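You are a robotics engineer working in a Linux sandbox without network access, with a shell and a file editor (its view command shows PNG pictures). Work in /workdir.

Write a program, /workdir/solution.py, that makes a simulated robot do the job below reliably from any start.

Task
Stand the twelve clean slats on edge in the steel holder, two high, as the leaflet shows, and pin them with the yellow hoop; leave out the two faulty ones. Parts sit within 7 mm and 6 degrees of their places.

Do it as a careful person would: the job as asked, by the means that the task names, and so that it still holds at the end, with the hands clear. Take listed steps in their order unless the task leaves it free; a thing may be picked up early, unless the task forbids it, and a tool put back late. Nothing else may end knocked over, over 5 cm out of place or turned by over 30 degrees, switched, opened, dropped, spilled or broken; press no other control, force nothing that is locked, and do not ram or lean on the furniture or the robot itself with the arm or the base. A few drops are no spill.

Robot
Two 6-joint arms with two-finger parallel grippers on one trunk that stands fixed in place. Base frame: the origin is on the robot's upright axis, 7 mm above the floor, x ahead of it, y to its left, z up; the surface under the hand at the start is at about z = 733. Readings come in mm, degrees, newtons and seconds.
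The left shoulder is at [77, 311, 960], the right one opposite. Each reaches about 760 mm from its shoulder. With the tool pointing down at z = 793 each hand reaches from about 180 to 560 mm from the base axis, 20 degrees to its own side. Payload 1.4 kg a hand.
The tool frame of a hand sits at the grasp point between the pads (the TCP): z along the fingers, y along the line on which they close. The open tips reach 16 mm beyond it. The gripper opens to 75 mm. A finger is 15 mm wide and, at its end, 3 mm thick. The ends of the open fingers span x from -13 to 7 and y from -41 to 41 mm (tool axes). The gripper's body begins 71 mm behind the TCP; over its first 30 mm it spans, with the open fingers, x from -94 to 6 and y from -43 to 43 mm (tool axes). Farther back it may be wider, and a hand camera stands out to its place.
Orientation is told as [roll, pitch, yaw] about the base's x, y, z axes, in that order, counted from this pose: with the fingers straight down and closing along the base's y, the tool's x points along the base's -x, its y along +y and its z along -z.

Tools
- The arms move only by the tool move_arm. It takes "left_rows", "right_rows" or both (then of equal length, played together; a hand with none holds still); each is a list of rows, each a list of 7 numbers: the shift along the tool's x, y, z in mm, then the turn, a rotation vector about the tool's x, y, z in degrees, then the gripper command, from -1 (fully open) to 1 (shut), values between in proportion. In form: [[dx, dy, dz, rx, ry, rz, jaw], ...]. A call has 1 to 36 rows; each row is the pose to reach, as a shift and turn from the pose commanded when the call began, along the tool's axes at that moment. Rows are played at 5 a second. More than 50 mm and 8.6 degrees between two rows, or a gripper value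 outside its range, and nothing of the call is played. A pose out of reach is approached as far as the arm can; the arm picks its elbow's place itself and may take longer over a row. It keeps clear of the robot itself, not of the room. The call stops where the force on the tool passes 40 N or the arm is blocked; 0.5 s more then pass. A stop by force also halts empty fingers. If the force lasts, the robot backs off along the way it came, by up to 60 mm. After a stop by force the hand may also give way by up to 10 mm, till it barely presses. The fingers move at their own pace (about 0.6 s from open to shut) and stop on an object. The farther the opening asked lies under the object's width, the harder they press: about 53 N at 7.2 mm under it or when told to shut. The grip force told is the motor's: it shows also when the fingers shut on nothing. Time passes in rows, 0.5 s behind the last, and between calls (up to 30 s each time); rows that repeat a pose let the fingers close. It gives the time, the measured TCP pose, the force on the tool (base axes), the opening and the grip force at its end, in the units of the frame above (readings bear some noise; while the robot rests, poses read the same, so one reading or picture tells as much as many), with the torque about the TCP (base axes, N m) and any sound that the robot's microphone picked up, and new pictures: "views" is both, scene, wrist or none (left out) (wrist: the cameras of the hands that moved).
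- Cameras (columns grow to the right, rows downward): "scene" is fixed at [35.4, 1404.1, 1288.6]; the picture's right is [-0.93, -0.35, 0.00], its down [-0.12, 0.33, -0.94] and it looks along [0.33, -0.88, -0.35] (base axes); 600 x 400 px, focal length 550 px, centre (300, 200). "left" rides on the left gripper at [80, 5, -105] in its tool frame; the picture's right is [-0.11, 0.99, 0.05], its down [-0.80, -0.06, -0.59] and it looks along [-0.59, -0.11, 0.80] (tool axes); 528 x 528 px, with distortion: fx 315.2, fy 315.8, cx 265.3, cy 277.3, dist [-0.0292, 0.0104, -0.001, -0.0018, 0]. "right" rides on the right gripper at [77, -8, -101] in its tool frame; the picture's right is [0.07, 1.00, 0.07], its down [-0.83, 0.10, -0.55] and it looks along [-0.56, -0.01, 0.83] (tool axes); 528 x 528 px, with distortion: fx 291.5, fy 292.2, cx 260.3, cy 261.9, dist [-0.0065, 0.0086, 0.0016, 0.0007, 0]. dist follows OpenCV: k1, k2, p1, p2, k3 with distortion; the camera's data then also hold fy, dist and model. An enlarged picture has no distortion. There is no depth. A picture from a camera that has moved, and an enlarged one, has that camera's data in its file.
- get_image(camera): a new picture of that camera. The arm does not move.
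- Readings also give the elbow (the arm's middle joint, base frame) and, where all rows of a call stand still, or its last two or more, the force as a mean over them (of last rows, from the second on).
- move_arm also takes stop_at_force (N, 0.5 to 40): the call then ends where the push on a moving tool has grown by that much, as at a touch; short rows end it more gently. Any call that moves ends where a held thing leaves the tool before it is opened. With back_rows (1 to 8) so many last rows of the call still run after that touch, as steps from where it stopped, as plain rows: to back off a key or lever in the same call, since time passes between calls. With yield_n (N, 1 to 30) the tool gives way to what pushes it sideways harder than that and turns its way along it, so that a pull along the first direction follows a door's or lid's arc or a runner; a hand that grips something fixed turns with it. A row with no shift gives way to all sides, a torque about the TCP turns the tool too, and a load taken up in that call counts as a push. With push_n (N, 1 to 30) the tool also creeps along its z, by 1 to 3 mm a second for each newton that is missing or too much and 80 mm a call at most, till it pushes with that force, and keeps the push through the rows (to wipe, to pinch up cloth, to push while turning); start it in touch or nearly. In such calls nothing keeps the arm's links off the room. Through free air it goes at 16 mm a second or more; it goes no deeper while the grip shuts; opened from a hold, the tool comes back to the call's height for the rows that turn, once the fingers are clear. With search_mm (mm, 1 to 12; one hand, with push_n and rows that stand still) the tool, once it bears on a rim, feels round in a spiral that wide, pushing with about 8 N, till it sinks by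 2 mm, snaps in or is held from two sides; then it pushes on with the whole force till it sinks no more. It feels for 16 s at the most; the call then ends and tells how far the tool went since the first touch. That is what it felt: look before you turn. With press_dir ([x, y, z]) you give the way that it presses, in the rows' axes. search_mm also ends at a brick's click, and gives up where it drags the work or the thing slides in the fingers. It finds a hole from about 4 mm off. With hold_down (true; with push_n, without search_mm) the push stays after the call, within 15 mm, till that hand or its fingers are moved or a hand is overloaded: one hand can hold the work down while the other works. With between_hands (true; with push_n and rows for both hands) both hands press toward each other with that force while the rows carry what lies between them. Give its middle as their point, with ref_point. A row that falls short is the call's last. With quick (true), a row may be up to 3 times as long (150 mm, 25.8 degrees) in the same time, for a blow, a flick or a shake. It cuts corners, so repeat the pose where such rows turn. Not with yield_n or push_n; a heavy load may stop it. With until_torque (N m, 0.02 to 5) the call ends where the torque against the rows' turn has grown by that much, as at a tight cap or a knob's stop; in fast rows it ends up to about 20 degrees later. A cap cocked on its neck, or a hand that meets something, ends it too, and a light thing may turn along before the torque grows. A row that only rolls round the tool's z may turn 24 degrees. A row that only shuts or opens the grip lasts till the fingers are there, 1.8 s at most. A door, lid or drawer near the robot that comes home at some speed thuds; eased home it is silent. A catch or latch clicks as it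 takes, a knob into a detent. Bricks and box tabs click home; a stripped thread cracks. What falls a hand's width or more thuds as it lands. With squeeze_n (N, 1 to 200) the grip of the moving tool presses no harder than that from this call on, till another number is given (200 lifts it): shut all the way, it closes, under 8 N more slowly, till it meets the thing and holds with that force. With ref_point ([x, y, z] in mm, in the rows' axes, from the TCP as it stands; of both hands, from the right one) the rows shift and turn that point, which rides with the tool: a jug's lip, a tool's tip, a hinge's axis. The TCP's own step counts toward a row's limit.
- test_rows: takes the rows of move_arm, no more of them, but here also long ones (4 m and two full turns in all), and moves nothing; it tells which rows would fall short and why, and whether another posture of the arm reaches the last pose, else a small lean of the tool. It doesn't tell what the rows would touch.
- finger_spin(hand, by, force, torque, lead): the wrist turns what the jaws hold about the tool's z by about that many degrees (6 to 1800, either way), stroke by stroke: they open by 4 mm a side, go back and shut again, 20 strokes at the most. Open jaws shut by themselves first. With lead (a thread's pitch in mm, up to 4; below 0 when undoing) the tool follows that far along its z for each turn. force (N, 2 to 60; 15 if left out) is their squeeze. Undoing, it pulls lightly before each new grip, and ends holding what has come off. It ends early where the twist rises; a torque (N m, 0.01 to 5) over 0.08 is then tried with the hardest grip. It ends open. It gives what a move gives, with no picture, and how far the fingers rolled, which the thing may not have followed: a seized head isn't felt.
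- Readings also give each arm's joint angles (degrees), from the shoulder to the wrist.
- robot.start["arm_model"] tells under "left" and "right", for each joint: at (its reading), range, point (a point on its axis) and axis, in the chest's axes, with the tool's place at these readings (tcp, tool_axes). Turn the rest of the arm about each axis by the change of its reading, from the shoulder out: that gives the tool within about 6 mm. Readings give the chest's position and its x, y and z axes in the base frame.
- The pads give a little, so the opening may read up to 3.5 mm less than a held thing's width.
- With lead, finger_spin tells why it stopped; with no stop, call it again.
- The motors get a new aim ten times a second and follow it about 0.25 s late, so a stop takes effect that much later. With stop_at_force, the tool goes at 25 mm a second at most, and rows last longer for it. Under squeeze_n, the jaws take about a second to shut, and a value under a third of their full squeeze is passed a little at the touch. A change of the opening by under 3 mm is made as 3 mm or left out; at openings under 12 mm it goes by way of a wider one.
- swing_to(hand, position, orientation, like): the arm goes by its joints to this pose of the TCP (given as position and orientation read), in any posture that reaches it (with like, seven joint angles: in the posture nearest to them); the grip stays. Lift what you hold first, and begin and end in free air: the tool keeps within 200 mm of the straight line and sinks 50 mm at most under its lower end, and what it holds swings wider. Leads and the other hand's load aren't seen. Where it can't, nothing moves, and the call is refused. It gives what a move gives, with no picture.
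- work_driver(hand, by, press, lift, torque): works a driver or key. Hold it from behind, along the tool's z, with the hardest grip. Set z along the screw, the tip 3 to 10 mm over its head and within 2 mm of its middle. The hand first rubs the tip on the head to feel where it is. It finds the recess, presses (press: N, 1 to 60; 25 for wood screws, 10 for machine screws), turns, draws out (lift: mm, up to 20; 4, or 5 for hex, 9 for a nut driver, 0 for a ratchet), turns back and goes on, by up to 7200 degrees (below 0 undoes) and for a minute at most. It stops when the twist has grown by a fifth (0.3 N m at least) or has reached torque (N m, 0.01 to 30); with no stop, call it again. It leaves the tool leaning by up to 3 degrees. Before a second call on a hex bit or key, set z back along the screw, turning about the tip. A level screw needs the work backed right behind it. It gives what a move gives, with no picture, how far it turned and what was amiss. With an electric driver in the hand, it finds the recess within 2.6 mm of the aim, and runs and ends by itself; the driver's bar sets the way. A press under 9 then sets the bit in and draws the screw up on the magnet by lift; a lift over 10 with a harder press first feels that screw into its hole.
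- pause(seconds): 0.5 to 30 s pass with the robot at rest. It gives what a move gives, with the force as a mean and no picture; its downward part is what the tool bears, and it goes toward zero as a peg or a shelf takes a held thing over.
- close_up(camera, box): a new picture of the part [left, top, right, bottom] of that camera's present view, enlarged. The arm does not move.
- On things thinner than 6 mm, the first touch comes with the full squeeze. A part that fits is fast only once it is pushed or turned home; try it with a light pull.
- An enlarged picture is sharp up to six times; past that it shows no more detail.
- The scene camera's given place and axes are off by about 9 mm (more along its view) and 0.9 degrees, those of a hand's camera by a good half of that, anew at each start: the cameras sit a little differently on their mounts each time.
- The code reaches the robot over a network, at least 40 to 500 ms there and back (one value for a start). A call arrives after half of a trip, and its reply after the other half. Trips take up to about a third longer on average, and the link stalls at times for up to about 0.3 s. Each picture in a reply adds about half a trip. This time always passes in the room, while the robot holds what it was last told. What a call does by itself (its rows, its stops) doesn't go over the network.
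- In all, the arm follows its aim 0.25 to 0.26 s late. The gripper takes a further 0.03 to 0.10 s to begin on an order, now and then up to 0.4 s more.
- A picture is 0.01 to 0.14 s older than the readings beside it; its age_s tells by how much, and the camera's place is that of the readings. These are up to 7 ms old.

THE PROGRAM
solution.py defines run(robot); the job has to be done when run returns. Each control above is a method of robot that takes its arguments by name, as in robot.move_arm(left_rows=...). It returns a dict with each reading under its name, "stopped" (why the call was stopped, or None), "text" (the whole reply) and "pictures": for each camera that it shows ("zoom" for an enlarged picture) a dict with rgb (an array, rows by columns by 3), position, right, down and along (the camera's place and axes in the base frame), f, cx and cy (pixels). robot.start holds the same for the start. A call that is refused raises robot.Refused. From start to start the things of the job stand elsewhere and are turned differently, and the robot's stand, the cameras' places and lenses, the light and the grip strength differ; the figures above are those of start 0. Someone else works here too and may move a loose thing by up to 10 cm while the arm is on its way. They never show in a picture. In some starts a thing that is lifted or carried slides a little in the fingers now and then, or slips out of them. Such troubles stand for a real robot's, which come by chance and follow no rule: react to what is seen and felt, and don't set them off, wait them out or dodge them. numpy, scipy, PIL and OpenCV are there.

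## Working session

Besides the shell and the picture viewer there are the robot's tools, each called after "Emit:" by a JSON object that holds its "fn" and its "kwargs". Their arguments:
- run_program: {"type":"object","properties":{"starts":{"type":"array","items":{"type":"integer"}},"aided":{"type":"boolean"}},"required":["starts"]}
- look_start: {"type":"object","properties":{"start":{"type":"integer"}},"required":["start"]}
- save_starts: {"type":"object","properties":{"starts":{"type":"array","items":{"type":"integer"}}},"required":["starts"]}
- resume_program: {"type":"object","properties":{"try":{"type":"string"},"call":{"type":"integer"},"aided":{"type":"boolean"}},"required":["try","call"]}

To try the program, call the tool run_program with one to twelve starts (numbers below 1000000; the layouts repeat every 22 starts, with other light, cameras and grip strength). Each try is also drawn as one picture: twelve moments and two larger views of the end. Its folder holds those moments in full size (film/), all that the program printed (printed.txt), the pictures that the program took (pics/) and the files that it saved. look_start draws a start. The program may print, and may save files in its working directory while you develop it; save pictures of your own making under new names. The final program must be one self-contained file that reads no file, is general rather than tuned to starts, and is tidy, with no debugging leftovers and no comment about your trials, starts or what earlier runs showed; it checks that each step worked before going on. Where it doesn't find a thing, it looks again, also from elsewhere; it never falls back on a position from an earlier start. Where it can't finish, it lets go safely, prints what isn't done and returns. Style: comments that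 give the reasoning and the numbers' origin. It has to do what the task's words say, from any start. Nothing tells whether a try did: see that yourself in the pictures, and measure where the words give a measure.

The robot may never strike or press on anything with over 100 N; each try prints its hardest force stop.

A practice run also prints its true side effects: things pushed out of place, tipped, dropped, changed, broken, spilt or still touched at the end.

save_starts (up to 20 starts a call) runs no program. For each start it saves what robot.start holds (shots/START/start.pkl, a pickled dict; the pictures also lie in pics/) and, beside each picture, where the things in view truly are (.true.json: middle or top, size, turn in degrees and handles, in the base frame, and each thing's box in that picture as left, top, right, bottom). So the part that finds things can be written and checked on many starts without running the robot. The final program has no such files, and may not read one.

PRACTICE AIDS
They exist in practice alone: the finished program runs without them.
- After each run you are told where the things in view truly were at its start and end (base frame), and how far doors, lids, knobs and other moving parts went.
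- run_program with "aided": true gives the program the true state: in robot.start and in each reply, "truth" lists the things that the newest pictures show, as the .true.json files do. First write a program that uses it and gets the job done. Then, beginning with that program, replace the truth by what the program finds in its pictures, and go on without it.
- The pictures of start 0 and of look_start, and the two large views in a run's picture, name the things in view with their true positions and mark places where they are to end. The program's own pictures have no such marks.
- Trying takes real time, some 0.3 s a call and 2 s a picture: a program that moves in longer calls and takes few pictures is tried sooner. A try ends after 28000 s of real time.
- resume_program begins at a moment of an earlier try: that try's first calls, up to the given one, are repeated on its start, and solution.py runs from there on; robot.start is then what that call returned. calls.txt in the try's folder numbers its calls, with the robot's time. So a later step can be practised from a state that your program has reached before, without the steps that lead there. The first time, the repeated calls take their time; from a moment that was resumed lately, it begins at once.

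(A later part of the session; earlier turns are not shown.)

```bash
cd /workdir && sed -n 420,900p solution.py
```

```text
    return np.stack(grid(*zip(low, high)), -1)


def placed(pose, boxes, scale=1.0):
    """Boxes given by two corners in the frame `pose`, as (pose of the middle, half sizes)."""
    return [(pose @ shift(*np.add(high, low) * scale / 2), np.subtract(high, low) * scale / 2) for low, high in boxes]


def hidden(eye, points, boxes):
    """Whether a box lies between the eye and each point."""
    result = np.zeros(points.shape[:-1], bool)
    for pose, half in boxes:
        start = apply(inv(pose), eye)
        ray = apply(inv(pose), points) - start + 1e-9
        a, b = (-half - start) / ray, (half - start) / ray
        enter, leave = np.minimum(a, b).max(-1), np.maximum(a, b).min(-1)
        result |= (enter < leave) & (leave > 0) & (enter < 1)
    return result


class Thing:
    """Something rigid. Its outline(eye) gives points on the edges to be seen from `eye`, in its
    own frame, each with the edge's direction, the way outward and the colour mix that falls there."""
    shape = []

    def __init__(self, pose, scale):
        self.pose, self.scale = pose, scale

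    @property
    def middle(self):
        return self.pose[:3, 3]

    def boxes(self):
        return placed(self.pose, self.shape, self.scale)


def slat_edges():
    """Points about 14 mm apart on a slat's twelve edges, with the normals of the two faces."""
    half, rows = np.array([LENGTH, WIDTH, THICK]) / 2, []
    for axis, count, part in ((X, 20, 0.94), (Y, 5, 0.7), (Z, 3, 0.5)):
        along, first, second = np.roll(np.eye(3), -axis, 0)
        for t, a, b in zip(*grid(np.linspace(-part, part, count), (-1, 1), (-1, 1))):
            rows.append(((t * along + a * first + b * second) * half, along, a * first, b * second))
    return np.swapaxes(rows, 0, 1)


class Slat(Thing):
    shape = [((-LENGTH / 2, -WIDTH / 2, -THICK / 2), (LENGTH / 2, WIDTH / 2, THICK / 2))]
    edges = slat_edges()
    balls = np.array([(x, y, 0, 11) for x, y in zip(*grid(np.linspace(-142, 142, 17), (-14, 14)))])
    weight = 1.3        # N, of pine
    lying = True        # then only the top's edges count: the lower ones are lost in shadow
    flaw = 0.0

    @property
    def on_edge(self):
        return abs(self.pose[Z, Y]) > abs(self.pose[Z, Z])

    def core(self):
        """Points on its middle line, which is half its thickness from its faces."""
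        return apply(self.pose, np.linspace(-0.5, 0.5, 21)[:, None] * [(LENGTH - THICK) * self.scale, 0, 0])

    def room(self, boxes):
        return distance(self.core(), boxes).min()

    def outline(self, eye):
        points, along, first, second = self.edges
        points = points * self.scale
        sight = apply(inv(self.pose), eye) - points
        seen_1, seen_2 = (first * sight).sum(1) > 0, (second * sight).sum(1) > 0
        lighter = (first - second) @ self.pose[Z, :3]       # the light comes from above
        top_1 = seen_1 & (lighter > 0.6) & (first @ self.pose[Z, :3] > 0.3)
        top_2 = seen_2 & (lighter < -0.6) & (second @ self.pose[Z, :3] > 0.3)
        rim = seen_1 != seen_2
        outward = np.where(rim[:, None], first + second, np.where(top_1[:, None], second, first))
        colour = np.where(rim[:, None], WOOD, LIT_WOOD)
        keep = top_1 | top_2 | (rim & (not self.lying))
        return points[keep], along[keep], outward[keep], colour[keep]


class Holder(Thing):
    """Found by its two holes: the grey edges have little contrast, and slats come to hide them."""
    shape = HOLDER_BOXES

    def outline(self, eye):
        x, angle = grid((-LEG_X, LEG_X), np.arange(16) * np.pi / 8)
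        outward = np.c_[np.cos(angle), np.sin(angle), 0 * x]
        points = np.c_[x, 0 * x, BEARER_Z + 0 * x] + HOLE_RADIUS * outward
        return points * self.scale, np.cross(outward, [0, 0, 1]), outward, np.tile(DARK, (len(x), 1))


class Hoop(Thing):
    shape = HOOP_BOXES
    weight = 3.0        # N, of steel
    # The middle line of the straight yellow parts, and its direction; then the legs' round ends.
    spine = np.array([((x, 0, z), (0, 0, 1)) for x in (-LEG_X, LEG_X) for z in np.arange(-146, -24, 6)]
                     + [((s * x, 0, 0), (1, 0, 0)) for s in (-1, 1) for x in np.arange(44, 66, 4)]
                     + [((x, 0, ROD_RADIUS - LEG_LENGTH), unit(np.array([1, 0, slope])))
                        for x in (-LEG_X, LEG_X) for slope in (-1, 0, 1)], float)
    # The round sleeve rolls between the pads by up to 6 degrees, which swings the legs.
    balls = np.c_[spine[::2, 0], 9 - spine[::2, 0, Z] / 15]

    def outline(self, eye):
        middle, along = np.tile(self.spine[:, 0], (2, 1)), np.r_[self.spine[:, 1], -self.spine[:, 1]]
        outward = unit(np.cross(along, apply(inv(self.pose), eye) - middle * self.scale))
        keep = (middle[:, Z] > ROD_RADIUS - LEG_LENGTH) | (outward[:, Z] < 0)
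        points = (middle + ROD_RADIUS * outward) * self.scale
        return points[keep], along[keep], outward[keep], np.tile(YELLOW, (keep.sum(), 1))


# ---------------------------------------------------------------------------
# Measuring in pictures
# ---------------------------------------------------------------------------

def camera_pose(picture):
    pose = shift(*picture["position"])
    pose[:3, :3] = Rotation.from_matrix(np.c_[picture["right"], picture["down"], picture["along"]]).as_matrix()
    return pose


class View:
    """A hand camera's picture without distortion, and where it was truly taken from."""

    def __init__(self, arm, picture, told_mount=None):
        self.arm, self.opening = arm, arm.opening
        self.angles = arm.q - arm.errors[0]
        self.told_mount = inv(arm.told_tool) @ camera_pose(picture) if told_mount is None else told_mount
        self.nudge = np.zeros(6)            # what the arm's model leaves unexplained in this view
        self.f, self.centre = picture["f"], np.array([picture["cx"], picture["cy"]]) - 0.5
        self.rgb = np.ascontiguousarray(picture["rgb"], np.uint8)
        self.size = self.rgb.shape[1::-1]
        if picture.get("dist") is not None:
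            ideal = np.array([[self.f, 0, self.centre[0]], [0, self.f, self.centre[1]], [0, 0, 1]])
            lens = ideal.copy()
            lens[1, 1] = picture["fy"]
            maps = cv2.initUndistortRectifyMap(lens, np.array(picture["dist"], float), None, ideal, self.size,
                                               cv2.CV_32FC1)
            self.rgb = cv2.remap(self.rgb, *maps, cv2.INTER_CUBIC, borderMode=cv2.BORDER_REPLICATE)
        self.rgb = self.rgb.astype(np.float32)
        self.locate()
        self.mask_hand()

    def locate(self):
        self.frames = chain(self.arm.base, self.angles + self.arm.errors[0])
        self.pose = self.frames[-1] @ self.told_mount @ to_pose(self.arm.errors[2]) @ to_pose(self.nudge)
        self.eye = self.pose[:3, 3]

    def mask_hand(self, margin=2.0):
        """Mark what the camera's own hand hides, with `margin` mm to spare."""
        parts = [corners((-94, -46, -100), (9, 46, -58 + margin))]
        for side in (-1, 1):
            rings = [corners((x - margin, side * (self.opening / 2 - margin), z),
                             (7 + margin, side * (self.opening / 2 + thick + margin), z + margin))
                     for z, x, thick in FINGER]
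            parts += [np.r_[a, b] for a, b in zip(rings, rings[1:])]
        self.clear = np.zeros(self.rgb.shape[:2], np.uint8)
        self.clear[4:-4, 4:-4] = 1
        for part in parts:
            pixels = np.clip(self.project(apply(self.frames[-1], part))[0], -2e4, 2e4)
            cv2.fillConvexPoly(self.clear, cv2.convexHull(pixels.astype(np.int32)), 0)

    def project(self, points):
        """Pixels, and the pixels that a mm spans there."""
        local = (points - self.eye) @ self.pose[:3, :3]
        zoom = self.f / np.maximum(local[..., 2], 0.01)
        return local[..., :2] * zoom[..., None] + self.centre, zoom

    def sees(self, pixels):
        index = np.clip(pixels, 0, np.subtract(self.size, 1)).round().astype(int)
        return self.clear[index[..., 1], index[..., 0]] > 0

    def sample(self, pixels, image=None):
        image = self.rgb if image is None else image
        flat = np.clip(pixels, -9, 9999).astype(np.float32).reshape(len(pixels), -1, 2)
        values = cv2.remap(image, flat, None, cv2.INTER_LINEAR, borderMode=cv2.BORDER_REPLICATE)
        return values.reshape(pixels.shape[:-1] + image.shape[2:])


class Edges:
    """The edge points of a thing that a view should show, and where it does show them."""

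    def __init__(self, view, thing, screens=()):
        self.view, self.thing = view, thing
        local, along, outward, colour = thing.outline(view.eye)
        points = apply(thing.pose, local)
        pixels, zoom = view.project(points)
        tangent = view.project(apply(thing.pose, local + along))[0] - pixels
        normal = unit(tangent[:, ::-1] * [1, -1])
        normal *= np.sign(((view.project(apply(thing.pose, local + outward))[0] - pixels) * normal).sum(1))[:, None]
        keep = view.sees(pixels) & (norm(tangent, axis=1) > 0.2 * zoom) & ~hidden(view.eye, points, screens)
        self.local, self.along, self.outward, self.colour = local[keep], along[keep], outward[keep], colour[keep]
        self.pixels, self.zoom, self.normal = pixels[keep], zoom[keep], normal[keep]
        self.found = np.zeros(keep.sum(), bool)

    def find(self, reach):
        """Move each point to the steepest fall of its colour within `reach` mm across the edge."""
        if not len(self.pixels):
            return self
        reach = np.clip(reach * self.zoom, 2, 40)[:, None]
        steps = np.arange(-int(reach.max()) - 3, int(reach.max()) + 3.1, 0.5)
        across = self.pixels[:, None] + self.normal[:, None] * steps[:, None]
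        sideways = (self.normal[:, ::-1] * [1, -1])[:, None]
        width = 1 if isinstance(self.thing, Holder) else 2          # a hole's edge curves away
        profile = np.mean([self.view.sample(across + k * sideways) for k in range(-width, width + 1)], 0)
        fall = -2 * ndimage.gaussian_filter1d(np.einsum("nsc,nc->ns", profile, self.colour), 1.6, axis=1, order=1)
        peaks = (fall >= np.roll(fall, 1, 1)) & (fall > np.roll(fall, -1, 1)) & (abs(steps) <= reach)
        best = np.clip(np.argmax(fall * peaks * (1 - 0.4 * (steps / reach) ** 2), 1), 1, len(steps) - 2)
        index = np.arange(len(best))
        a, b, c = (fall[index, best + k] for k in (-1, 0, 1))
        # Grain alone makes falls of up to about 2 levels a pixel.
        self.found = peaks[index, best] & (b > 3.5)
        offset = np.where(self.found, steps[best] + 0.25 * (a - c) / np.minimum(a - 2 * b + c, -1e-6), 0)
        self.pixels = self.pixels + self.normal * offset[:, None]
        self.found &= self.view.sees(self.pixels + 2 * self.normal)
        return self

    def misfit(self):
        """The model's points, their pixels beyond the found edges, and those pixels' gradient."""
        points = apply(self.thing.pose, self.local)
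        pixels, zoom = self.view.project(points)
        depthwise = -((pixels - self.view.centre) * self.normal).sum(1) / self.view.f
        gradient = (np.c_[self.normal, depthwise] * zoom[:, None]) @ self.view.pose[:3, :3].T
        return points, ((pixels - self.pixels) * self.normal).sum(1), gradient

    def agree(self, mm=1.5):
        return self.found & (abs(self.misfit()[1]) < np.maximum(mm * self.zoom, 1))


def step_gradient(pose, points, gradient):
    """How misfits change with a step of the frame `pose`, if the points ride with it."""
    return np.c_[gradient @ pose[:3, :3], np.cross(points - pose[:3, 3], gradient) @ pose[:3, :3]]


def fit(thing, views, freedom, reaches=(8, 5, 3, 2), screens=()):
    """Move a thing onto its edges, by about `freedom` at most. Gives the edges last found."""
    start = thing.pose
    for reach in reaches:
        found = [Edges(view, thing, screens).find(reach) for view in views]
        for softness in (0.5, 0.3, 0.2):
            weights = np.diag(1 / freedom ** 2)
            pull = weights @ to_step(inv(start) @ thing.pose)
            for edges in found:
                points, misfit, gradient = edges.misfit()
                rows = step_gradient(thing.pose, points, gradient)
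                # An edge is good to half a pixel, the camera's place to about a mm; strays fade out.
                weight = edges.found / (0.25 + edges.zoom ** 2) / (1 + (misfit / (softness * reach * edges.zoom)) ** 2)
                weights = weights + rows.T @ (rows * weight[:, None])
                pull = pull + rows.T @ (weight * misfit)
            thing.pose = thing.pose @ to_pose(-np.linalg.solve(weights, pull))
    return found


def agreement(found, least=10):
    """The share of the expected edge points that were seen in place."""
    agree = np.concatenate([edges.agree() for edges in found])
    return agree.sum() / max(len(agree), least)


def contrast(edges, poses, mm):
    """How well the picture would show the edges, `mm` to either side, at each of many poses."""
    view = edges.view
    if not len(edges.local):
        return np.zeros(len(poses))
    pixels = view.project(apply(poses, edges.local))[0]
    aside = edges.normal * np.maximum(mm * edges.zoom, 2)[:, None]
    fall = np.einsum("pnc,nc->pn", view.sample(pixels - aside) - view.sample(pixels + aside), edges.colour)
    return np.where(view.sees(pixels - aside) & view.sees(pixels + aside), np.tanh(fall / 40), 0.3).sum(1)


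def search(thing, views, poses, screens, mm=2.5, doubt=0.0):
    """A copy of a thing at the one of many poses that shows best, less its `doubt` in edge points."""
    score = sum(contrast(Edges(view, thing, screens), poses, mm) for view in views)
    seen = copy(thing)
    seen.pose = poses[np.argmax(score - doubt)]
    return seen


class Plan:
    """Views redrawn as seen from straight above on the level z; what's at that level lines up."""

    def __init__(self, views, z, cell, low=(50, -950), high=(980, 980), screens=()):
        self.cell, self.low = cell, np.array(low, float)
        x, y = np.meshgrid(*[np.arange(a, b, cell) for a, b in zip(low, high)])
        points = np.stack([x, y, z + 0 * x], -1)
        self.layers = []
        for view in views:
            pixels = view.project(points)[0]
            seen = view.sees(pixels) & (unit(view.eye - points)[..., Z] > 0.42)     # not at a graze
            seen[seen] = ~hidden(view.eye, points[seen], screens)
            self.layers.append((view.sample(pixels), seen))


def slat_candidates(views, top, width, length, screens=()):
    """Poses on the level `top` at which the views show a light strip of that size, best first."""
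    plan = Plan(views, top, 3.0, screens=screens)
    total, count, wooden = 0.0, 0.0, 0.0
    for rgb, seen in plan.layers:
        light = cv2.GaussianBlur(rgb @ np.float32([1, 0, -0.55]), (0, 0), 0.8)
        slope = np.stack(np.gradient(light)[::-1], -1)
        seen = ndimage.binary_erosion(seen, iterations=2).astype(np.float32)
        total = total + slope / np.hypot(norm(slope, axis=-1), 8)[..., None] * seen[..., None]
        wooden = wooden + seen * (rgb[..., 0] > 1.12 * rgb[..., 2])
        count = count + seen
    maps = np.dstack([total, wooden, count]) / np.maximum(count, 1)[..., None]
    left, upper, wide, high = cv2.boundingRect(np.uint8(maps[..., 2] > 0.5))
    long, short = round(length / plan.cell / 2), round(width / plan.cell / 2)
    size = int(np.hypot(wide, high)) + 2 * long
    hits = []
    for angle in np.arange(-90, 90, 1.5) * DEG:
        axes = turn(Z, angle)[:2, :2]
        warp = np.c_[axes, [left + wide / 2, upper + high / 2] - axes @ [size / 2, size / 2]]
        turned = cv2.warpAffine(maps, warp, (size, size), flags=cv2.INTER_LINEAR | cv2.WARP_INVERSE_MAP)
        slope_x, slope_y, wood, seen = cv2.split(turned)
        cover = cv2.blur(seen, (2 * long + 1, 1))
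        sides = cv2.blur(float(axes[0, 1]) * slope_x + float(axes[1, 1]) * slope_y, (2 * long + 1, 1))
        sides /= np.maximum(cover, 0.6)
        ends = cv2.blur(float(axes[0, 0]) * slope_x + float(axes[1, 0]) * slope_y, (5, 2 * short - 1))
        # Light must rise at one long side and fall at the other; the ends then tell the middle.
        score = np.minimum(np.roll(sides, short, 0), -np.roll(sides, -short, 0))
        if score.max() < 0.45:
            continue
        area = (2 * long + 1, 2 * short - 1)
        score *= (score > 0.45) & (cv2.blur(wood, area) > 0.4 * cv2.blur(seen, area))
        score += 0.15 * (np.roll(ends, long, 1) - np.roll(ends, -long, 1))
        for row, column in zip(*np.nonzero((score > 0.45) & (score == cv2.dilate(score, np.ones((9, 41)))))):
            hits.append((score[row, column], *(plan.low + plan.cell * (warp @ [column, row, 1])), angle))
    return [shift(x, y, top) @ turn(Z, angle) for _, x, y, angle in sorted(hits, reverse=True)]


def distance(points, boxes):
    """From each point to the nearest box; below 0 inside one."""
    nearest = np.full(points.shape[:-1], 1e3)
    for pose, half in boxes:
        beyond = abs((points - pose[:3, 3]) @ pose[:3, :3]) - half
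        outside = np.maximum(beyond, 0)
        inside = np.minimum(np.maximum(np.maximum(beyond[..., 0], beyond[..., 1]), beyond[..., 2]), 0)
        nearest = np.minimum(nearest, np.sqrt(np.einsum("...i,...i", outside, outside)) + inside)
    return nearest


def overlap(slat, others):
    """The share of a slat's middle line that lies in or within 12 mm of other slats."""
    return np.mean(distance(slat.core(), [box for other in others for box in other.boxes()]) < 12)


def flaw(slat, views, screens=()):
    """The share of a slat's top that is far darker or greyer than its best wood: knots or stain."""
    x, y = np.meshgrid(np.arange(-142, 143, 2.0), np.arange(-16, 17, 2.0))
    up = THICK / 2 * np.sign(slat.pose[2, 2])
    points = apply(slat.pose, np.stack([x, y, up + 0 * x], -1) * slat.scale)
    layers = []
    for view in views:
        pixels = view.project(points)[0]
        seen = view.sees(pixels) & ~hidden(view.eye, points, screens)
        if seen.mean() > 0.4 and unit(view.eye - slat.middle)[Z] > 0.42:
            light = cv2.GaussianBlur(view.sample(pixels) @ [1, 0, -0.6], (0, 0), 1.2)
            layers.append(np.ma.array(light / np.percentile(light[seen], 85), mask=~seen))
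    return float((np.ma.median(np.ma.array(layers), 0) < 0.72).mean()) if layers else 0.0


# ---------------------------------------------------------------------------
# The survey: where things are, and how wrong the arms' readings are
# ---------------------------------------------------------------------------

# The size of the errors that the robot's description allows: joints' zeros, foot, camera's mount.
ERROR_SIZES = np.r_[spread(0.7 * DEG, 2.5), spread((12, 3, 4), (0.3, 0.8, 0.3)), spread((4, 4, 10), 0.5)]
NUDGE_SIZE = spread(0.35, 0.06)             # what that model misses in one view
ON_BENCH = spread((30, 30, 0.01), (0.01, 0.01, 15))     # how a thing on a level top can move


class Scene:
    """What is known of the bench. Its frame is the base frame, levelled to the bench's top."""

    def __init__(self):
        self.bench_z = 740.0                # a first guess only: the task gives about 733 +- 10
        self.scale = 1.0
        self.loose = []                     # slats on the bench, the faulty ones too
        self.stack = []                     # slats in the holder, in the leaflet's order
        self.astray = []                    # slats that have left their place and haven't been seen since
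        self.borrowed = {}                  # the first poses of slats that were set aside
        self.holder = self.hoop = None
        self.block = []
        self.surveyed = False

    def fixtures(self):
        return self.block + [box for thing in (self.holder, self.hoop) if thing for box in thing.boxes()]

    def obstacles(self, *but):
        """Boxes round all the job's things but those named."""
        things = (self.holder, self.hoop, *self.loose, *self.stack)
        return self.block + [box for thing in things if thing and thing not in but for box in thing.boxes()]

    def bench(self):
        return placed(shift(z=self.bench_z), [((0, -2000, -100), (2000, 2000, 0))])

    def on_bench(self, balls):
        """Whether each set of balls is safely on the bench, whose front edge is 200 to 300 mm before the holder."""
        return apply(inv(self.holder.pose), balls[..., :3])[..., X].min(-1) > -215

    def unsurveyed(self):
        """Where a passing hand has no business: the row of tins and the leaning leaflet behind
        the holder, or, till the survey is done, the whole middle up to the hoop's height."""
        if not self.surveyed:
            return placed(shift(z=self.bench_z), [((280, -250, 0), (2000, 350, 185))])
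        return (placed(self.holder.pose @ shift(285) @ turn(Y, 27 * DEG), [((0, -200, 0), (100, 400, 320))])
                + placed(self.holder.pose, [((355, -2000, 0), (600, 2000, 130))]))

    def find_slats(self, views, sure=0.6):
        """The slats that the views show lying flat on the bench and that aren't known yet, surest first."""
        k, tried, found = self.scale, [], {}
        screens = self.obstacles(*self.loose)
        for top in slat_candidates(views, self.bench_z + THICK * k, WIDTH * k, LENGTH * k, screens):
            slat = Slat(top @ shift(z=-THICK / 2 * k), k)
            if overlap(slat, [*self.loose, *found]) > 0.15 or overlap(slat, tried) > 0.8:
                continue
            tried.append(Slat(slat.pose, k))
            share = 1
            if sure:
                fit(slat, views, ON_BENCH, (8, 5, 3), screens)
                along = np.arange(-90, 91, 2)       # stained ends are no lighter than the bench, only browner
                slat = search(slat, views, slat.pose @ shift(along), screens, doubt=abs(along) / 100)
                share = agreement(fit(slat, views, ON_BENCH, (3, 2), screens), 25)
            if share > sure and overlap(slat, [*self.loose, *found]) <= 0.15:
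                found[slat] = share
        return sorted(found, key=found.get, reverse=True)

    def missing(self):
        return 14 - len(self.loose) - len(self.stack)

    def faulty(self):
        """Knots cover 15 % of a faulty slat's top and stain 40 %; a clean one shows under 1 %."""
        return [slat for slat in sorted(self.loose + self.astray, key=lambda slat: -slat.flaw)[:2] if slat.flaw > 0.05]

    def lose(self, thing):
        """Note that a thing isn't where it was."""
        if thing is self.hoop:
            self.hoop = None
        elif thing not in self.astray:
            self.loose = [slat for slat in self.loose if slat is not thing]
            self.stack = [slat for slat in self.stack if slat is not thing]
            self.astray.append(thing)

    def admit(self, seen, views):
        """Note a slat that has turned up. If any are astray, it's the one that it looks most like."""
        seen.flaw = flaw(seen, views, self.obstacles(*self.loose))
        slat = min(self.astray, key=lambda slat: abs(slat.flaw - seen.flaw), default=seen)
        self.astray = [other for other in self.astray if other is not slat]
        slat.pose, slat.lying = seen.pose, seen.lying
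        self.loose.append(slat)

    def update_slats(self, views):
        """Note the slats that the views show to be gone, and those that have turned up on the bench."""
        for slat in self.loose:
            found = [Edges(view, slat, self.obstacles(slat)).find(3) for view in views]
            if sum(len(edges.found) for edges in found) > 60 and agreement(found) < 0.55:
                self.lose(slat)
        for slat in self.find_slats(views)[:self.missing()] if self.missing() else []:
            self.admit(slat, views)

    def find_fallen_slat(self, views):
        """A slat that has fallen may lie flat or on edge, on top of anything, and somewhat aslant."""
        k, screens, shares = self.scale, self.obstacles(), {None: 0.55}
        ways = (WIDTH, THICK, 0), (THICK, WIDTH, 90 * DEG)
        for level in (0, 10, THICK, BEARER_Z, 45, 60, BEARER_Z + WIDTH, 98, BEARER_Z + 2 * WIDTH):
            for across, high, roll in ways:
                tried = []
                for top in slat_candidates(views, self.bench_z + (level + high) * k, across * k, LENGTH * k, screens):
                    slat = Slat(top @ shift(z=-high / 2 * k) @ turn(X, roll), k)
                    if len(tried) < 4 and overlap(slat, tried) < 0.8 and slat.room(screens) > 3:
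                        tried.append(copy(slat))
                        fit(slat, views, spread(10, 4), (10, 6, 3), screens)
                        slat.lying = False
                        share = agreement(fit(slat, views, spread(3, 3), (3, 2), screens), 100)
                        shares[slat] = share * (slat.room(screens + self.bench()) > 5)
            if max(shares.values()) > 0.8:
                break
        return max(shares, key=shares.get)

    def yellow_lumps(self, views):
        """Lumps of points over the bench that look yellow from nearly every side, largest first."""
        axes = np.arange(-290, 331, 6), np.arange(-650, 801, 6), np.arange(4, 190, 6)
```

```bash
cd /workdir && sed -n 900,1330p solution.py
```

```text
        axes = np.arange(-290, 331, 6), np.arange(-650, 801, 6), np.arange(4, 190, 6)
        points = apply(self.holder.pose, np.stack(grid(*axes), -1))
        masks = {view: np.float32(is_yellow(view.rgb)) for view in views}
        count = sum(view.sample(view.project(points)[0].reshape(len(axes[0]), -1, 2), mask * view.clear)
                    for view, mask in masks.items())
        index, votes, voters = np.flatnonzero(count > 1.5), 0, 0
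        for view, mask in masks.items():
            pixels, zoom = view.project(points[index])
            seen = view.sees(pixels) & (zoom > 0.4) & ~hidden(view.eye, points[index], self.obstacles())
            columns, rows = np.clip(pixels, 0, np.subtract(view.size, 1)).round().astype(int).T
            votes = votes + seen * (ndimage.distance_transform_edt(mask == 0)[rows, columns] < 1 + 3 * zoom)
            voters = voters + seen
        solid = np.zeros(len(points), bool)
        solid[index] = votes > 0.7 * (voters + 1)
        # Parts up to 17 cells apart are one lump: the black sleeve cuts the hoop in two.
        labels = ndimage.label(ndimage.maximum_filter(solid.reshape(*map(len, axes)), 17))[0].ravel() * solid
        sizes = np.bincount(labels[solid], minlength=1)
        return [points[labels == label] for label in np.argsort(-sizes)[:3] if sizes[label] > 40]

    def find_fallen_hoop(self, views):
        """A yellow lump gives the hoop's middle and its plane; the turn in that is tried out against its edges."""
        screens = self.obstacles()
        for lump in self.yellow_lumps(views):
            axes = np.linalg.svd(lump - lump.mean(0), full_matrices=False)[2].T
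            frame = shift(*axes @ np.percentile(lump @ axes, (2, 98), axis=0).mean(0))
            frame[:3, :3] = axes * np.linalg.det(axes)
            near, trials = [view for view in views if view.sees(view.project(lump)[0]).mean() > 0.6], {}
            for pose in frame @ turn(Z, np.arange(0, 360, 6) * DEG) @ turn(X, 90 * DEG) @ shift(z=75 * self.scale):
                hoop, poses = Hoop(pose, self.scale), shift(*grid(*[np.arange(-16, 17, 4)] * 3)) @ pose
                score = sum(contrast(Edges(view, hoop, screens), poses, 3) for view in near) + np.zeros(len(poses))
                hoop.pose, trials[hoop] = poses[np.argmax(score)], score.max()
            shares = {hoop: agreement(fit(hoop, near or views, spread(10, 8), (12, 8, 5, 3, 2), screens), 100)
                      for hoop in sorted(trials, key=trials.get)[-4:]}
            if max(shares.values()) > 0.5:
                return max(shares, key=shares.get)
        return None

    def align(self, view, degrees):
        """Turn a new view, by up to `degrees`, so that the known slats fall on those in it."""
        angles = np.linspace(-degrees, degrees, 15) * DEG
        nudges = np.stack(grid([0], [0], [0], angles, angles, angles[[3, 7, 11]]), -1)
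        back = view.pose @ inv(view.pose @ to_pose(nudges))
        score = sum(contrast(Edges(view, slat), back @ slat.pose, 5) for slat in self.loose)
        view.nudge = nudges[np.argmax(score * (1 - 0.1 * (norm(nudges, axis=1) / angles[-1]) ** 2))]
        view.locate()
        for reach in (12, 8, 5, 3):
            found = [Edges(view, slat).find(reach) for slat in self.loose]
            for _ in range(3):
                points, misfit, gradient = map(np.concatenate, zip(*[edges.misfit() for edges in found]))
                weight = np.concatenate([edges.found for edges in found]) / (1 + (5 * misfit / reach) ** 2)
                rows, prior = -step_gradient(view.pose, points, gradient), spread(2 * degrees, degrees / 2) ** -2
                view.nudge = view.nudge - np.linalg.solve(np.diag(prior) + rows.T @ (rows * weight[:, None]),
                                                          prior * view.nudge + rows.T @ (weight * misfit))
                view.locate()

    def register(self, view, screens):
        """Move a view so that it shows the holder's holes where they are known to be."""
        seen = copy(self.holder)
        if agreement(fit(seen, [view], spread((2, 2, 1), (0.01, 0.01, 0.5)), (5, 3, 2), screens)) > 0.5:
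            view.nudge = to_step(inv(view.pose) @ self.holder.pose @ inv(seen.pose) @ view.pose)
            view.locate()

    def adjust(self, arms, views, reaches):
        """Fit all unknowns to all edges at once: both arms' errors, the bench's height, the scale,
        each thing's place and each view's nudge. The links' lengths give the unit of length."""
        things = self.loose + ([self.holder] if self.holder else [])
        sizes = np.r_[ERROR_SIZES, ERROR_SIZES, 15, 0.06, np.tile([100, 100, 1], len(things)),
                      np.tile(NUDGE_SIZE, len(views))]
        first_thing, first_view = 38, 38 + 3 * len(things)
        for reach in reaches:
            found = [(v, t, Edges(view, thing, [] if thing is self.holder else self.fixtures()).find(reach))
                     for v, view in enumerate(views) for t, thing in enumerate(things)]
            found = [(v, t, edges) for v, t, edges in found if edges.found.sum() > 0.4 * max(len(edges.found), 10)]
            for _ in range(2):
                now = np.r_[arms[0].errors.ravel(), arms[1].errors.ravel(), self.bench_z - 740, self.scale - 1,
                            np.zeros(3 * len(things)), np.concatenate([view.nudge for view in views])]
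                weights, pull = np.diag(sizes ** -2), now / sizes ** 2
                for v, t, edges in found:
                    view, thing = edges.view, edges.thing
                    points, misfit, gradient = edges.misfit()
                    by_camera = -step_gradient(view.pose, points, gradient)
                    rows = np.c_[-step_gradient(np.eye(4), points, gradient) @ joint_steps(view.frames, 0).T,
                                 -step_gradient(view.arm.base, points, gradient), by_camera, gradient[:, Z],
                                 ((points - [*thing.middle[:2], self.bench_z]) * gradient).sum(1) / self.scale,
                                 step_gradient(thing.pose, points, gradient)[:, [0, 1, 5]], by_camera]
                    index = np.r_[18 * arms.index(view.arm) + np.arange(18), 36, 37,
                                  first_thing + 3 * t + np.arange(3), first_view + 6 * v + np.arange(6)]
                    weight = edges.found / 0.5 ** 2 / (1 + (5 * misfit / reach) ** 2)
                    weights[np.ix_(index, index)] += rows.T @ (rows * weight[:, None])
                    pull[index] += rows.T @ (weight * misfit)
                change = -np.linalg.solve(weights, pull)
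                for arm, part in zip(arms, change[:36].reshape(2, 3, 6)):
                    arm.errors = arm.errors + part
                self.bench_z += change[36]
                self.scale += change[37]
                for thing, (x, y, angle) in zip(things, change[first_thing:first_view].reshape(-1, 3)):
                    thing.pose, thing.scale = thing.pose @ shift(x, y) @ turn(Z, angle), self.scale
                    thing.pose[Z, 3] = self.bench_z + (0 if thing is self.holder else THICK / 2 * self.scale)
                for view, part in zip(views, change[first_view:].reshape(-1, 6)):
                    view.nudge = view.nudge + part
                    view.locate()

    def find_hoop(self, views):
        """Try the upright hoop everywhere in the middle of the bench against the yellow in the views."""
        x, y, angle = grid(np.arange(280, 640, 8), np.arange(-250, 450, 8), np.arange(-30, 31, 10) * DEG)
        poses = shift(x, y, self.bench_z + PARKED_Z * self.scale) @ turn(Z, angle)
        points = apply(poses, Hoop.spine[Hoop.spine[:, 0, Z] > -110, 0][::3] * self.scale)
        score = 0.0
        for view in views:
            yellow = np.float32(is_yellow(view.rgb))
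            pixels = view.project(points)[0]
            score = score + (view.sample(pixels, cv2.GaussianBlur(yellow, (0, 0), 5)) * view.sees(pixels)).sum(1)
        hoop = Hoop(poses[np.argmax(score)], self.scale)
        if agreement(fit(hoop, views, ON_BENCH, screens=placed(hoop.pose, [BLOCK_BOX], self.scale)), 40) > 0.35:
            self.hoop, self.block = hoop, placed(hoop.pose, [BLOCK_BOX], self.scale)

    def find_holder(self, views):
        """Look on the bearers' level for two dark spots in grey, as far apart as the hoop's legs."""
        plan = Plan(views, self.bench_z + BEARER_Z * self.scale, 1.5, (220, -350), (720, 350))
        total, count = 0.0, 0.0
        for rgb, seen in plan.layers:
            grey = cv2.GaussianBlur(rgb.mean(-1), (0, 0), 1.3)
            round_it = cv2.morphologyEx(grey, cv2.MORPH_CLOSE, np.ones((1, 15)))
            round_it = np.minimum(round_it, cv2.morphologyEx(grey, cv2.MORPH_CLOSE, np.ones((15, 1))))
            near = cv2.blur(rgb, (11, 11))
            seen = ndimage.binary_erosion(seen, iterations=5)
            total = total + seen * (near[..., 0] < 1.25 * near[..., 2]) * (round_it - grey) / (round_it + 10)
            count = count + seen
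        score = np.float32(total / (count + 1))
        rows, columns = np.nonzero((score > 0.08) & (score == cv2.dilate(score, np.ones((9, 9)))))
        spots = [(score[r, c], plan.low + plan.cell * np.array([c, r])) for r, c in zip(rows, columns)]
        pairs = [(min(a, b), *(near + far) / 2, np.arctan2(*(far - near)[::-1]))
                 for a, near in spots for b, far in spots
                 if abs(norm(far - near) - 2 * LEG_X * self.scale) < 6 and unit(far - near)[X] > 0.7]
        for _, x, y, angle in sorted(pairs, reverse=True)[:3]:
            holder = Holder(shift(x, y, self.bench_z) @ turn(Z, angle), self.scale)
            if agreement(fit(holder, views, ON_BENCH, (4, 3, 2)), 40) > 0.5:
                self.holder = holder
                return


# ---------------------------------------------------------------------------
# Keeping clear: the arms are balls (x, y, z, radius), everything else is boxes
# ---------------------------------------------------------------------------

LINK_BALLS = {1: np.array([(0, 0, z, 38) for z in np.linspace(0, 264, 7)]),
              2: np.array([(x, 0, 60, 34) for x in np.linspace(40, 245, 6)]),
              3: np.array([(35, 0, 45, 30), (74, 0, 60, 42)])}
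BODY_BALLS = np.array([(x, y, -80, 11) for x, y in zip(*grid(np.linspace(-85, -2, 5), np.linspace(-34, 34, 4)))]
                      + [(-44, 0, z, 31) for z in (-115, -145, -175)] + [(x, 0, -121, 8) for x in (5, 25, 45, 60)])
CAMERA = slice(-1, None)                    # of an empty hand's balls, the last is its camera
TRUNK = placed(np.eye(4), [((-60, -455, 790), (163, 455, 856)), ((-35, -35, 850), (35, 35, 1600)),
                           ((15, 255, 850), (105, 345, 930)), ((15, -345, 850), (105, -255, 930))])
MARGIN = 16.0                               # on the way: the tool cuts corners and sags by up to 10 mm


def finger_balls(opening):
    balls = []
    for z in (14.5, 11, 7, 2, -4, -11, -20, -31, -44, -58):
        least, thick = (np.interp(-z, -FINGER[:, 0], FINGER[:, i]) for i in (1, 2))
        for x, side in zip(*grid(np.linspace(least + thick / 2, 7 - thick / 2, 3 + (z < -10)), (-1, 1))):
            balls.append((x, side * (opening + thick) / 2, z, thick / 2))
    return np.array(balls)


def moved(pose, balls):
    points = apply(pose, balls[:, :3])
    return np.concatenate([points, np.broadcast_to(balls[:, 3:], points.shape[:-1] + (1,))], -1)


def hand_balls(arm, opening=None):
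    camera = [*apply(arm.told_mount, (0, 0, -14)), 23]
    return np.vstack([finger_balls(arm.opening if opening is None else opening), BODY_BALLS, camera])


def arm_balls(arm, q, opening=None, load=True):
    frames = chain(arm.base, q)
    parts = [moved(frames[link], balls) for link, balls in LINK_BALLS.items()]
    parts.append(moved(frames[-1], hand_balls(arm, opening)))
    if load and arm.held:
        parts.append(moved(frames[-1] @ arm.in_hand, arm.held.balls * arm.held.scale))
    return np.concatenate(parts, -2)


def hand_boxes(arm):
    """The hand as a screen before the other camera."""
    half = arm.opening / 2
    boxes = [((x, -half - thick, z), (8, half + thick, front))
             for front, (z, x, thick) in zip(FINGER[:, 0], FINGER[1:])]
    return placed(arm.tool, boxes + [((-94, -43, -200), (8, 43, -70))])


def gap(balls, boxes):
    """The least distance between each set of balls and the boxes."""
    return (distance(balls[..., :3], boxes) - balls[..., 3]).min(-1)


def gap_between(a, b):
    """The least distance between two sets of balls."""
    p, q = a[..., :3], np.swapaxes(b[..., :3], -1, -2)
    squares = (p ** 2).sum(-1, keepdims=True) + (q ** 2).sum(-2, keepdims=True) - 2 * p @ q
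    return (np.sqrt(abs(squares)) - a[..., 3:] - b[..., None, :, 3]).min((-1, -2))


def lack(value, wanted):
    """A cost: 0 where `value` is as large as wanted, growing to 1 where it is zero."""
    return np.maximum(1 - value / wanted, 0) ** 2


class Options:
    """Ways to do a step, as arrays of equal length; indexing picks among them."""

    def __init__(self, **arrays):
        vars(self).update(arrays)

    def __len__(self):
        return len(self.cost)

    def __getitem__(self, index):
        return Options(**{name: values[index] for name, values in vars(self).items()})

    def best(self, count=None):
        return self[np.argsort(self.cost)[:count]]

    def in_reach(self, arm, *tools):
        """The options whose tool poses the arm reaches, with the joint angles of the first as `q`."""
        solved = [arm.solve(tool) for tool in tools]
        room = np.min([room for _, room in solved], 0)
        bend = np.min([q[:, 2] for q, _ in solved], 0) - STRAIGHT
        self.q, self.cost = solved[0][0], self.cost + 2 * lack(room, 8) + 5 * lack(bend, 60 * DEG)
        self.cost += arm.whim * CHANCE.random(len(self))
        return self[room > 2]


class Mover(Rig):
    """The robot, finding its way among the things of the scene."""

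    def __init__(self, robot):
        super().__init__(robot)
        self.scene = Scene()

    def clearance(self, arm, q, opening=None, alone=False):
        """How far the arm and its load would be from everything else (if `alone`, but the other arm)."""
        upper_arm, rest = np.split(arm_balls(arm, q, opening), [len(LINK_BALLS[1])], -2)
        hand = rest[..., len(LINK_BALLS[2]):, :]
        boxes = self.scene.obstacles(arm.held) + self.scene.bench() + self.scene.unsurveyed() + TRUNK
        least = np.minimum(gap(rest, boxes), gap_between(upper_arm, hand))
        return least if alone else np.minimum(least, self.apart(arm, q, self.other(arm).q, opening))

    def apart(self, arm, q, other_q, opening=None):
        """The room between the arms. The robot itself keeps them up to 30 mm off each other's links."""
        both = arm_balls(arm, q, opening), arm_balls(self.other(arm), other_q)
        for balls in both:
            balls[..., :len(LINK_BALLS[1]) + len(LINK_BALLS[2]), 3] += 18
            balls[..., :sum(map(len, LINK_BALLS.values())), 3] += 12
        return gap_between(*both)

    def route(self, arm, goal, margin):
        """A joint path to `goal` that keeps `margin` mm clear, as far as its ends allow: straight if
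        that will do, else by way of two poses over its ends, else by way of any two. Or None."""
        ends, opening = np.array([arm.q, goal]), max(arm.opening, 37.5 * (1 - arm.jaw))
        at_ends = self.clearance(arm, ends, opening) - 2
        rises = sorted(zip(*grid(*[(0, 40, 90, 150, 220)] * 2)), key=sum)
        lean_back = np.array([0, -1, 0.2, 0.5, 0, 0]) / 400         # raises the hand by about a mm
        detours = [detour for rise in rises for detour in (arm.solve(shift(z=rise) @ arm.tool_at(ends))[0],
                                                           ends + np.outer(rise, lean_back))]
        scatter = np.random.default_rng(0).normal(size=(4, len(detours), 2, 6)) * [1, 1, 1, 2, 2, 3] * DEG
        detours += [detour for size, changes in zip((3, 6, 11, 18), scatter) for detour in detours + size * changes]
        for detour in detours:
            stations = np.vstack([ends[0], np.clip(detour, *(LIMITS + arm.errors[0])), goal])
            stations[1:3, 2] = np.maximum(stations[1:3, 2], np.minimum(ends[:, 2], STRAIGHT + 35 * DEG))
            path = pace({arm: stations}, 12, 3)[arm]
            steps = np.arange(len(path))
            wanted = np.minimum(at_ends[0] + (steps + 1) * margin / 24, at_ends[1] + steps[::-1] * margin / 24)
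            if all((self.clearance(arm, path[some], opening) > np.minimum(wanted[some], margin)).all()
                   for some in (steps[::6], steps)):
                return path
        return None

    def travel(self, arm, tool, make_way=True):
        """Go to a pose through free air. The other arm makes way if it must and has nothing to hold."""
        goal, other = arm.solve(tool)[0], self.other(arm)
        if make_way and not other.held:
            if self.apart(arm, goal, other.q) > 2 * MARGIN:
                with suppress(NoWay, Crowded):
                    return self.travel(arm, tool, False)
            self.park(other)
        for margin in (1.5 * MARGIN, 0.7 * MARGIN):
            path = self.route(arm, goal, margin)
            if path is not None:
                return self.follow({arm: path})
        raise NoWay(f"the {arm.name} arm finds no clear way")

    def park(self, arm):
        self.travel(arm, tool_pose((300, 380 * arm.side, 1020), (0, -15, 0)), make_way=False)

    def view_from(self, arm, points, direction, away, screens=(), other_tool=None, unlike=()):
        """Take a camera to where it sees `points`, from about `direction` and about `away` mm off, from
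        another side than the views `unlike`, and leaving room for the other hand to go on to `other_tool`."""
        other = self.other(arm)
        other_q = other.q if other_tool is None else other.solve(other_tool)[0]
        bearing, rise, far, spin = grid(np.arange(0, 360, 15) * DEG, np.arange(15, 90, 12) * DEG,
                                        (0.85, 1, 1.3, 1.7), np.arange(0, 360, 20) * DEG)
        eyes = shift(*points.mean(0)) @ turn(Z, bearing) @ turn(Y, -90 * DEG - rise) @ shift(z=-far * away)
        # The camera's free band lies 15 degrees ahead of the tool's z; beyond it come the fingers.
        tools = eyes @ turn(Z, spin) @ inv(shift(*arm.mount[:3, 3]) @ turn(Y, -15 * DEG))
        askew = np.arccos(np.clip(-eyes[:, :3, Z] @ unit(np.array(direction)), -1, 1))
        options = Options(tool=tools, eye=eyes[:, None, :3, 3], cost=askew / (30 * DEG) + 2 * abs(np.log(far)))
        for view in unlike:
            options.cost += 10 * lack(norm(eyes[:, :3, Z] + unit(view.eye - points.mean(0)), axis=1), 0.9)
        options = options.in_reach(arm, tools)
        options.cost += abs(options.q - arm.q).max(1) / (150 * DEG)
        options = options.best(900)
        self.set_jaw(arm, 75)
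        lens = View(arm, self.robot.start["pictures"][arm.name], arm.told_mount)
        seen = lens.sees(lens.project(apply(arm.tool @ inv(options.tool), points))[0])
        seen &= ~hidden(options.eye, points + 0 * options.eye, [*screens, *hand_boxes(other)])
        options.cost -= 8 * seen.mean(1)
        options, tries = options.best(), 0
        for first in range(0, len(options), 30):
            some = options[first:first + 30]
            clear = np.minimum(self.clearance(arm, some.q, 75), self.apart(arm, some.q, other_q, 75)) > 2 * MARGIN
            if clear.any() and tries < 5:
                tries += 1
                with suppress(NoWay):
                    return self.travel(arm, some.tool[clear][0])
        raise NoWay(f"the {arm.name} camera finds no place to look from")


# ---------------------------------------------------------------------------
# Looking round
# ---------------------------------------------------------------------------

# Poses of the left tool (the right one's are mirrored), high over the bench. They turn the wrist
# every way, so that its errors can be told apart: first over the arm's own side, then over the
# bench's end and its middle.
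OWN_SIDE = [(350, 350, 1040, 0, -15, 0), (440, 350, 1020, 0, -20, 0), (380, 300, 990, 15, -25, 45),
            (270, 450, 990, -40, 20, 70), (240, 300, 1010, -40, 0, 90), (420, 485, 980, 5, -15, -55),
            (465, 410, 980, 10, -25, -80), (400, 380, 1000, 45, 25, -70), (260, 260, 1050, 30, -20, -95)]
FARTHER = [(220, 530, 1010, 20, 40, -35), (350, 580, 1060, 15, 35, -60), (480, 620, 1010, 35, 15, -60),
           (425, 120, 1000, 45, 25, -70), (360, 0, 1010, 0, -28, -65), (380, 80, 1010, 0, -20, -15),
           (250, -50, 980, -5, -30, 0), (370, -50, 1000, -30, 25, 35), (340, 40, 1000, -45, 25, 55)]
SLIDE = spread((12, 0.4, 6), (0.3, 8, 0.3))     # how a thing can move between the pads, in the tool's axes


def calibrate_alone(arms, views):
    """Find one arm's errors roughly, with the slats on its side as the pattern. Gives what it saw."""
    scene = Scene()
    for count, view in enumerate(views, 1):
        view.locate()
        view.mask_hand(8)
        if len(scene.loose) < 3:
            # A camera 6 degrees off draws the slats askew, so take them on trust and square them up.
            scene.loose += scene.find_slats([view], sure=0)
            scene.adjust(arms, [view], (14, 10, 7, 5, 3))
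            scene.loose = []
        else:
            scene.align(view, 7 if count < 8 else 3)
            scene.adjust(arms, views[:count], (6, 3))
        if count < 3 or len(scene.loose) < 6:
            scene.loose += scene.find_slats([view], sure=0.7)
            scene.adjust(arms, views[:count], (5, 3))
    return scene


class Surveyor(Mover):

    def take_views(self, arm, poses):
        """Pictures from these poses; after a mishap, from somewhat different ones."""
        views, scatter = [], arm.whim * CHANCE.uniform(-1, 1, np.shape(poses)) * [15, 25, 0, 4, 4, 8]
        self.set_jaw(arm, 75)
        for x, y, z, roll, pitch, yaw in poses + scatter:
            with suppress(NoWay, Crowded):
                self.travel(arm, tool_pose((x, y * arm.side, z), (roll * arm.side, pitch, yaw * arm.side)))
                views.append(self.look(arm))
        self.park(arm)
        return views

    def survey(self):
        """Calibrate both arms and find the slats, the holder and the hoop."""
        scene, views = Scene(), []
        self.scene = scene
        self.park(self.right)
        for arm in self.arms:
            arm.errors = np.zeros((3, 6))
            own = self.take_views(arm, OWN_SIDE)
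            seen = calibrate_alone(self.arms, own)
            scene.loose += [slat for slat in seen.loose if slat.middle[Y] * arm.side > 0]
            scene.bench_z, scene.scale = seen.bench_z, seen.scale
            views += own
        if len(scene.loose) < 4:
            raise Trouble("too few slats show to calibrate the arms by")
        scene.adjust(self.arms, views, (6, 6, 4, 3))
        for arm in self.arms:
            for view in self.take_views(arm, FARTHER):
                scene.align(view, 2)
                views.append(view)
        scene.adjust(self.arms, views, (6, 4, 3))
        for view in views:
            view.mask_hand()
        scene.find_hoop(views)
        scene.find_holder(views)
        scene.loose = []
        scene.loose = scene.find_slats(views)[:14]
        if not (scene.holder and scene.hoop and len(scene.loose) >= 12):
            raise Trouble(f"the survey shows {len(scene.loose)} slats, {'the' if scene.holder else 'no'} holder "
                          f"and {'the' if scene.hoop else 'no'} hoop")
        scene.adjust(self.arms, views, (3, 2, 2))
        for slat in scene.loose:
            slat.flaw = flaw(slat, views, scene.fixtures())
        scene.surveyed = True
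        if scene.missing():
            self.look_again()

    def look_again(self):
        """Bring the things' places up to date, looking from more places while any is missing."""
        scene, views = self.scene, []
        for poses in (OWN_SIDE, FARTHER):
            for arm in self.arms:
                self.park(self.other(arm))
                views += self.take_views(arm, poses)
            scene.update_slats(views)
            if scene.hoop and not scene.missing():
                return
        scene.hoop = scene.hoop or scene.find_fallen_hoop(views)
        while scene.missing() and (slat := scene.find_fallen_slat(views)):
            scene.admit(slat, views)

    def sight(self, arm, slat):
        """Check from just above that a slat is still there. Gives the shift from where it was to where
        it shows now: the readings of a nearly straight arm are up to 25 mm further off."""
```

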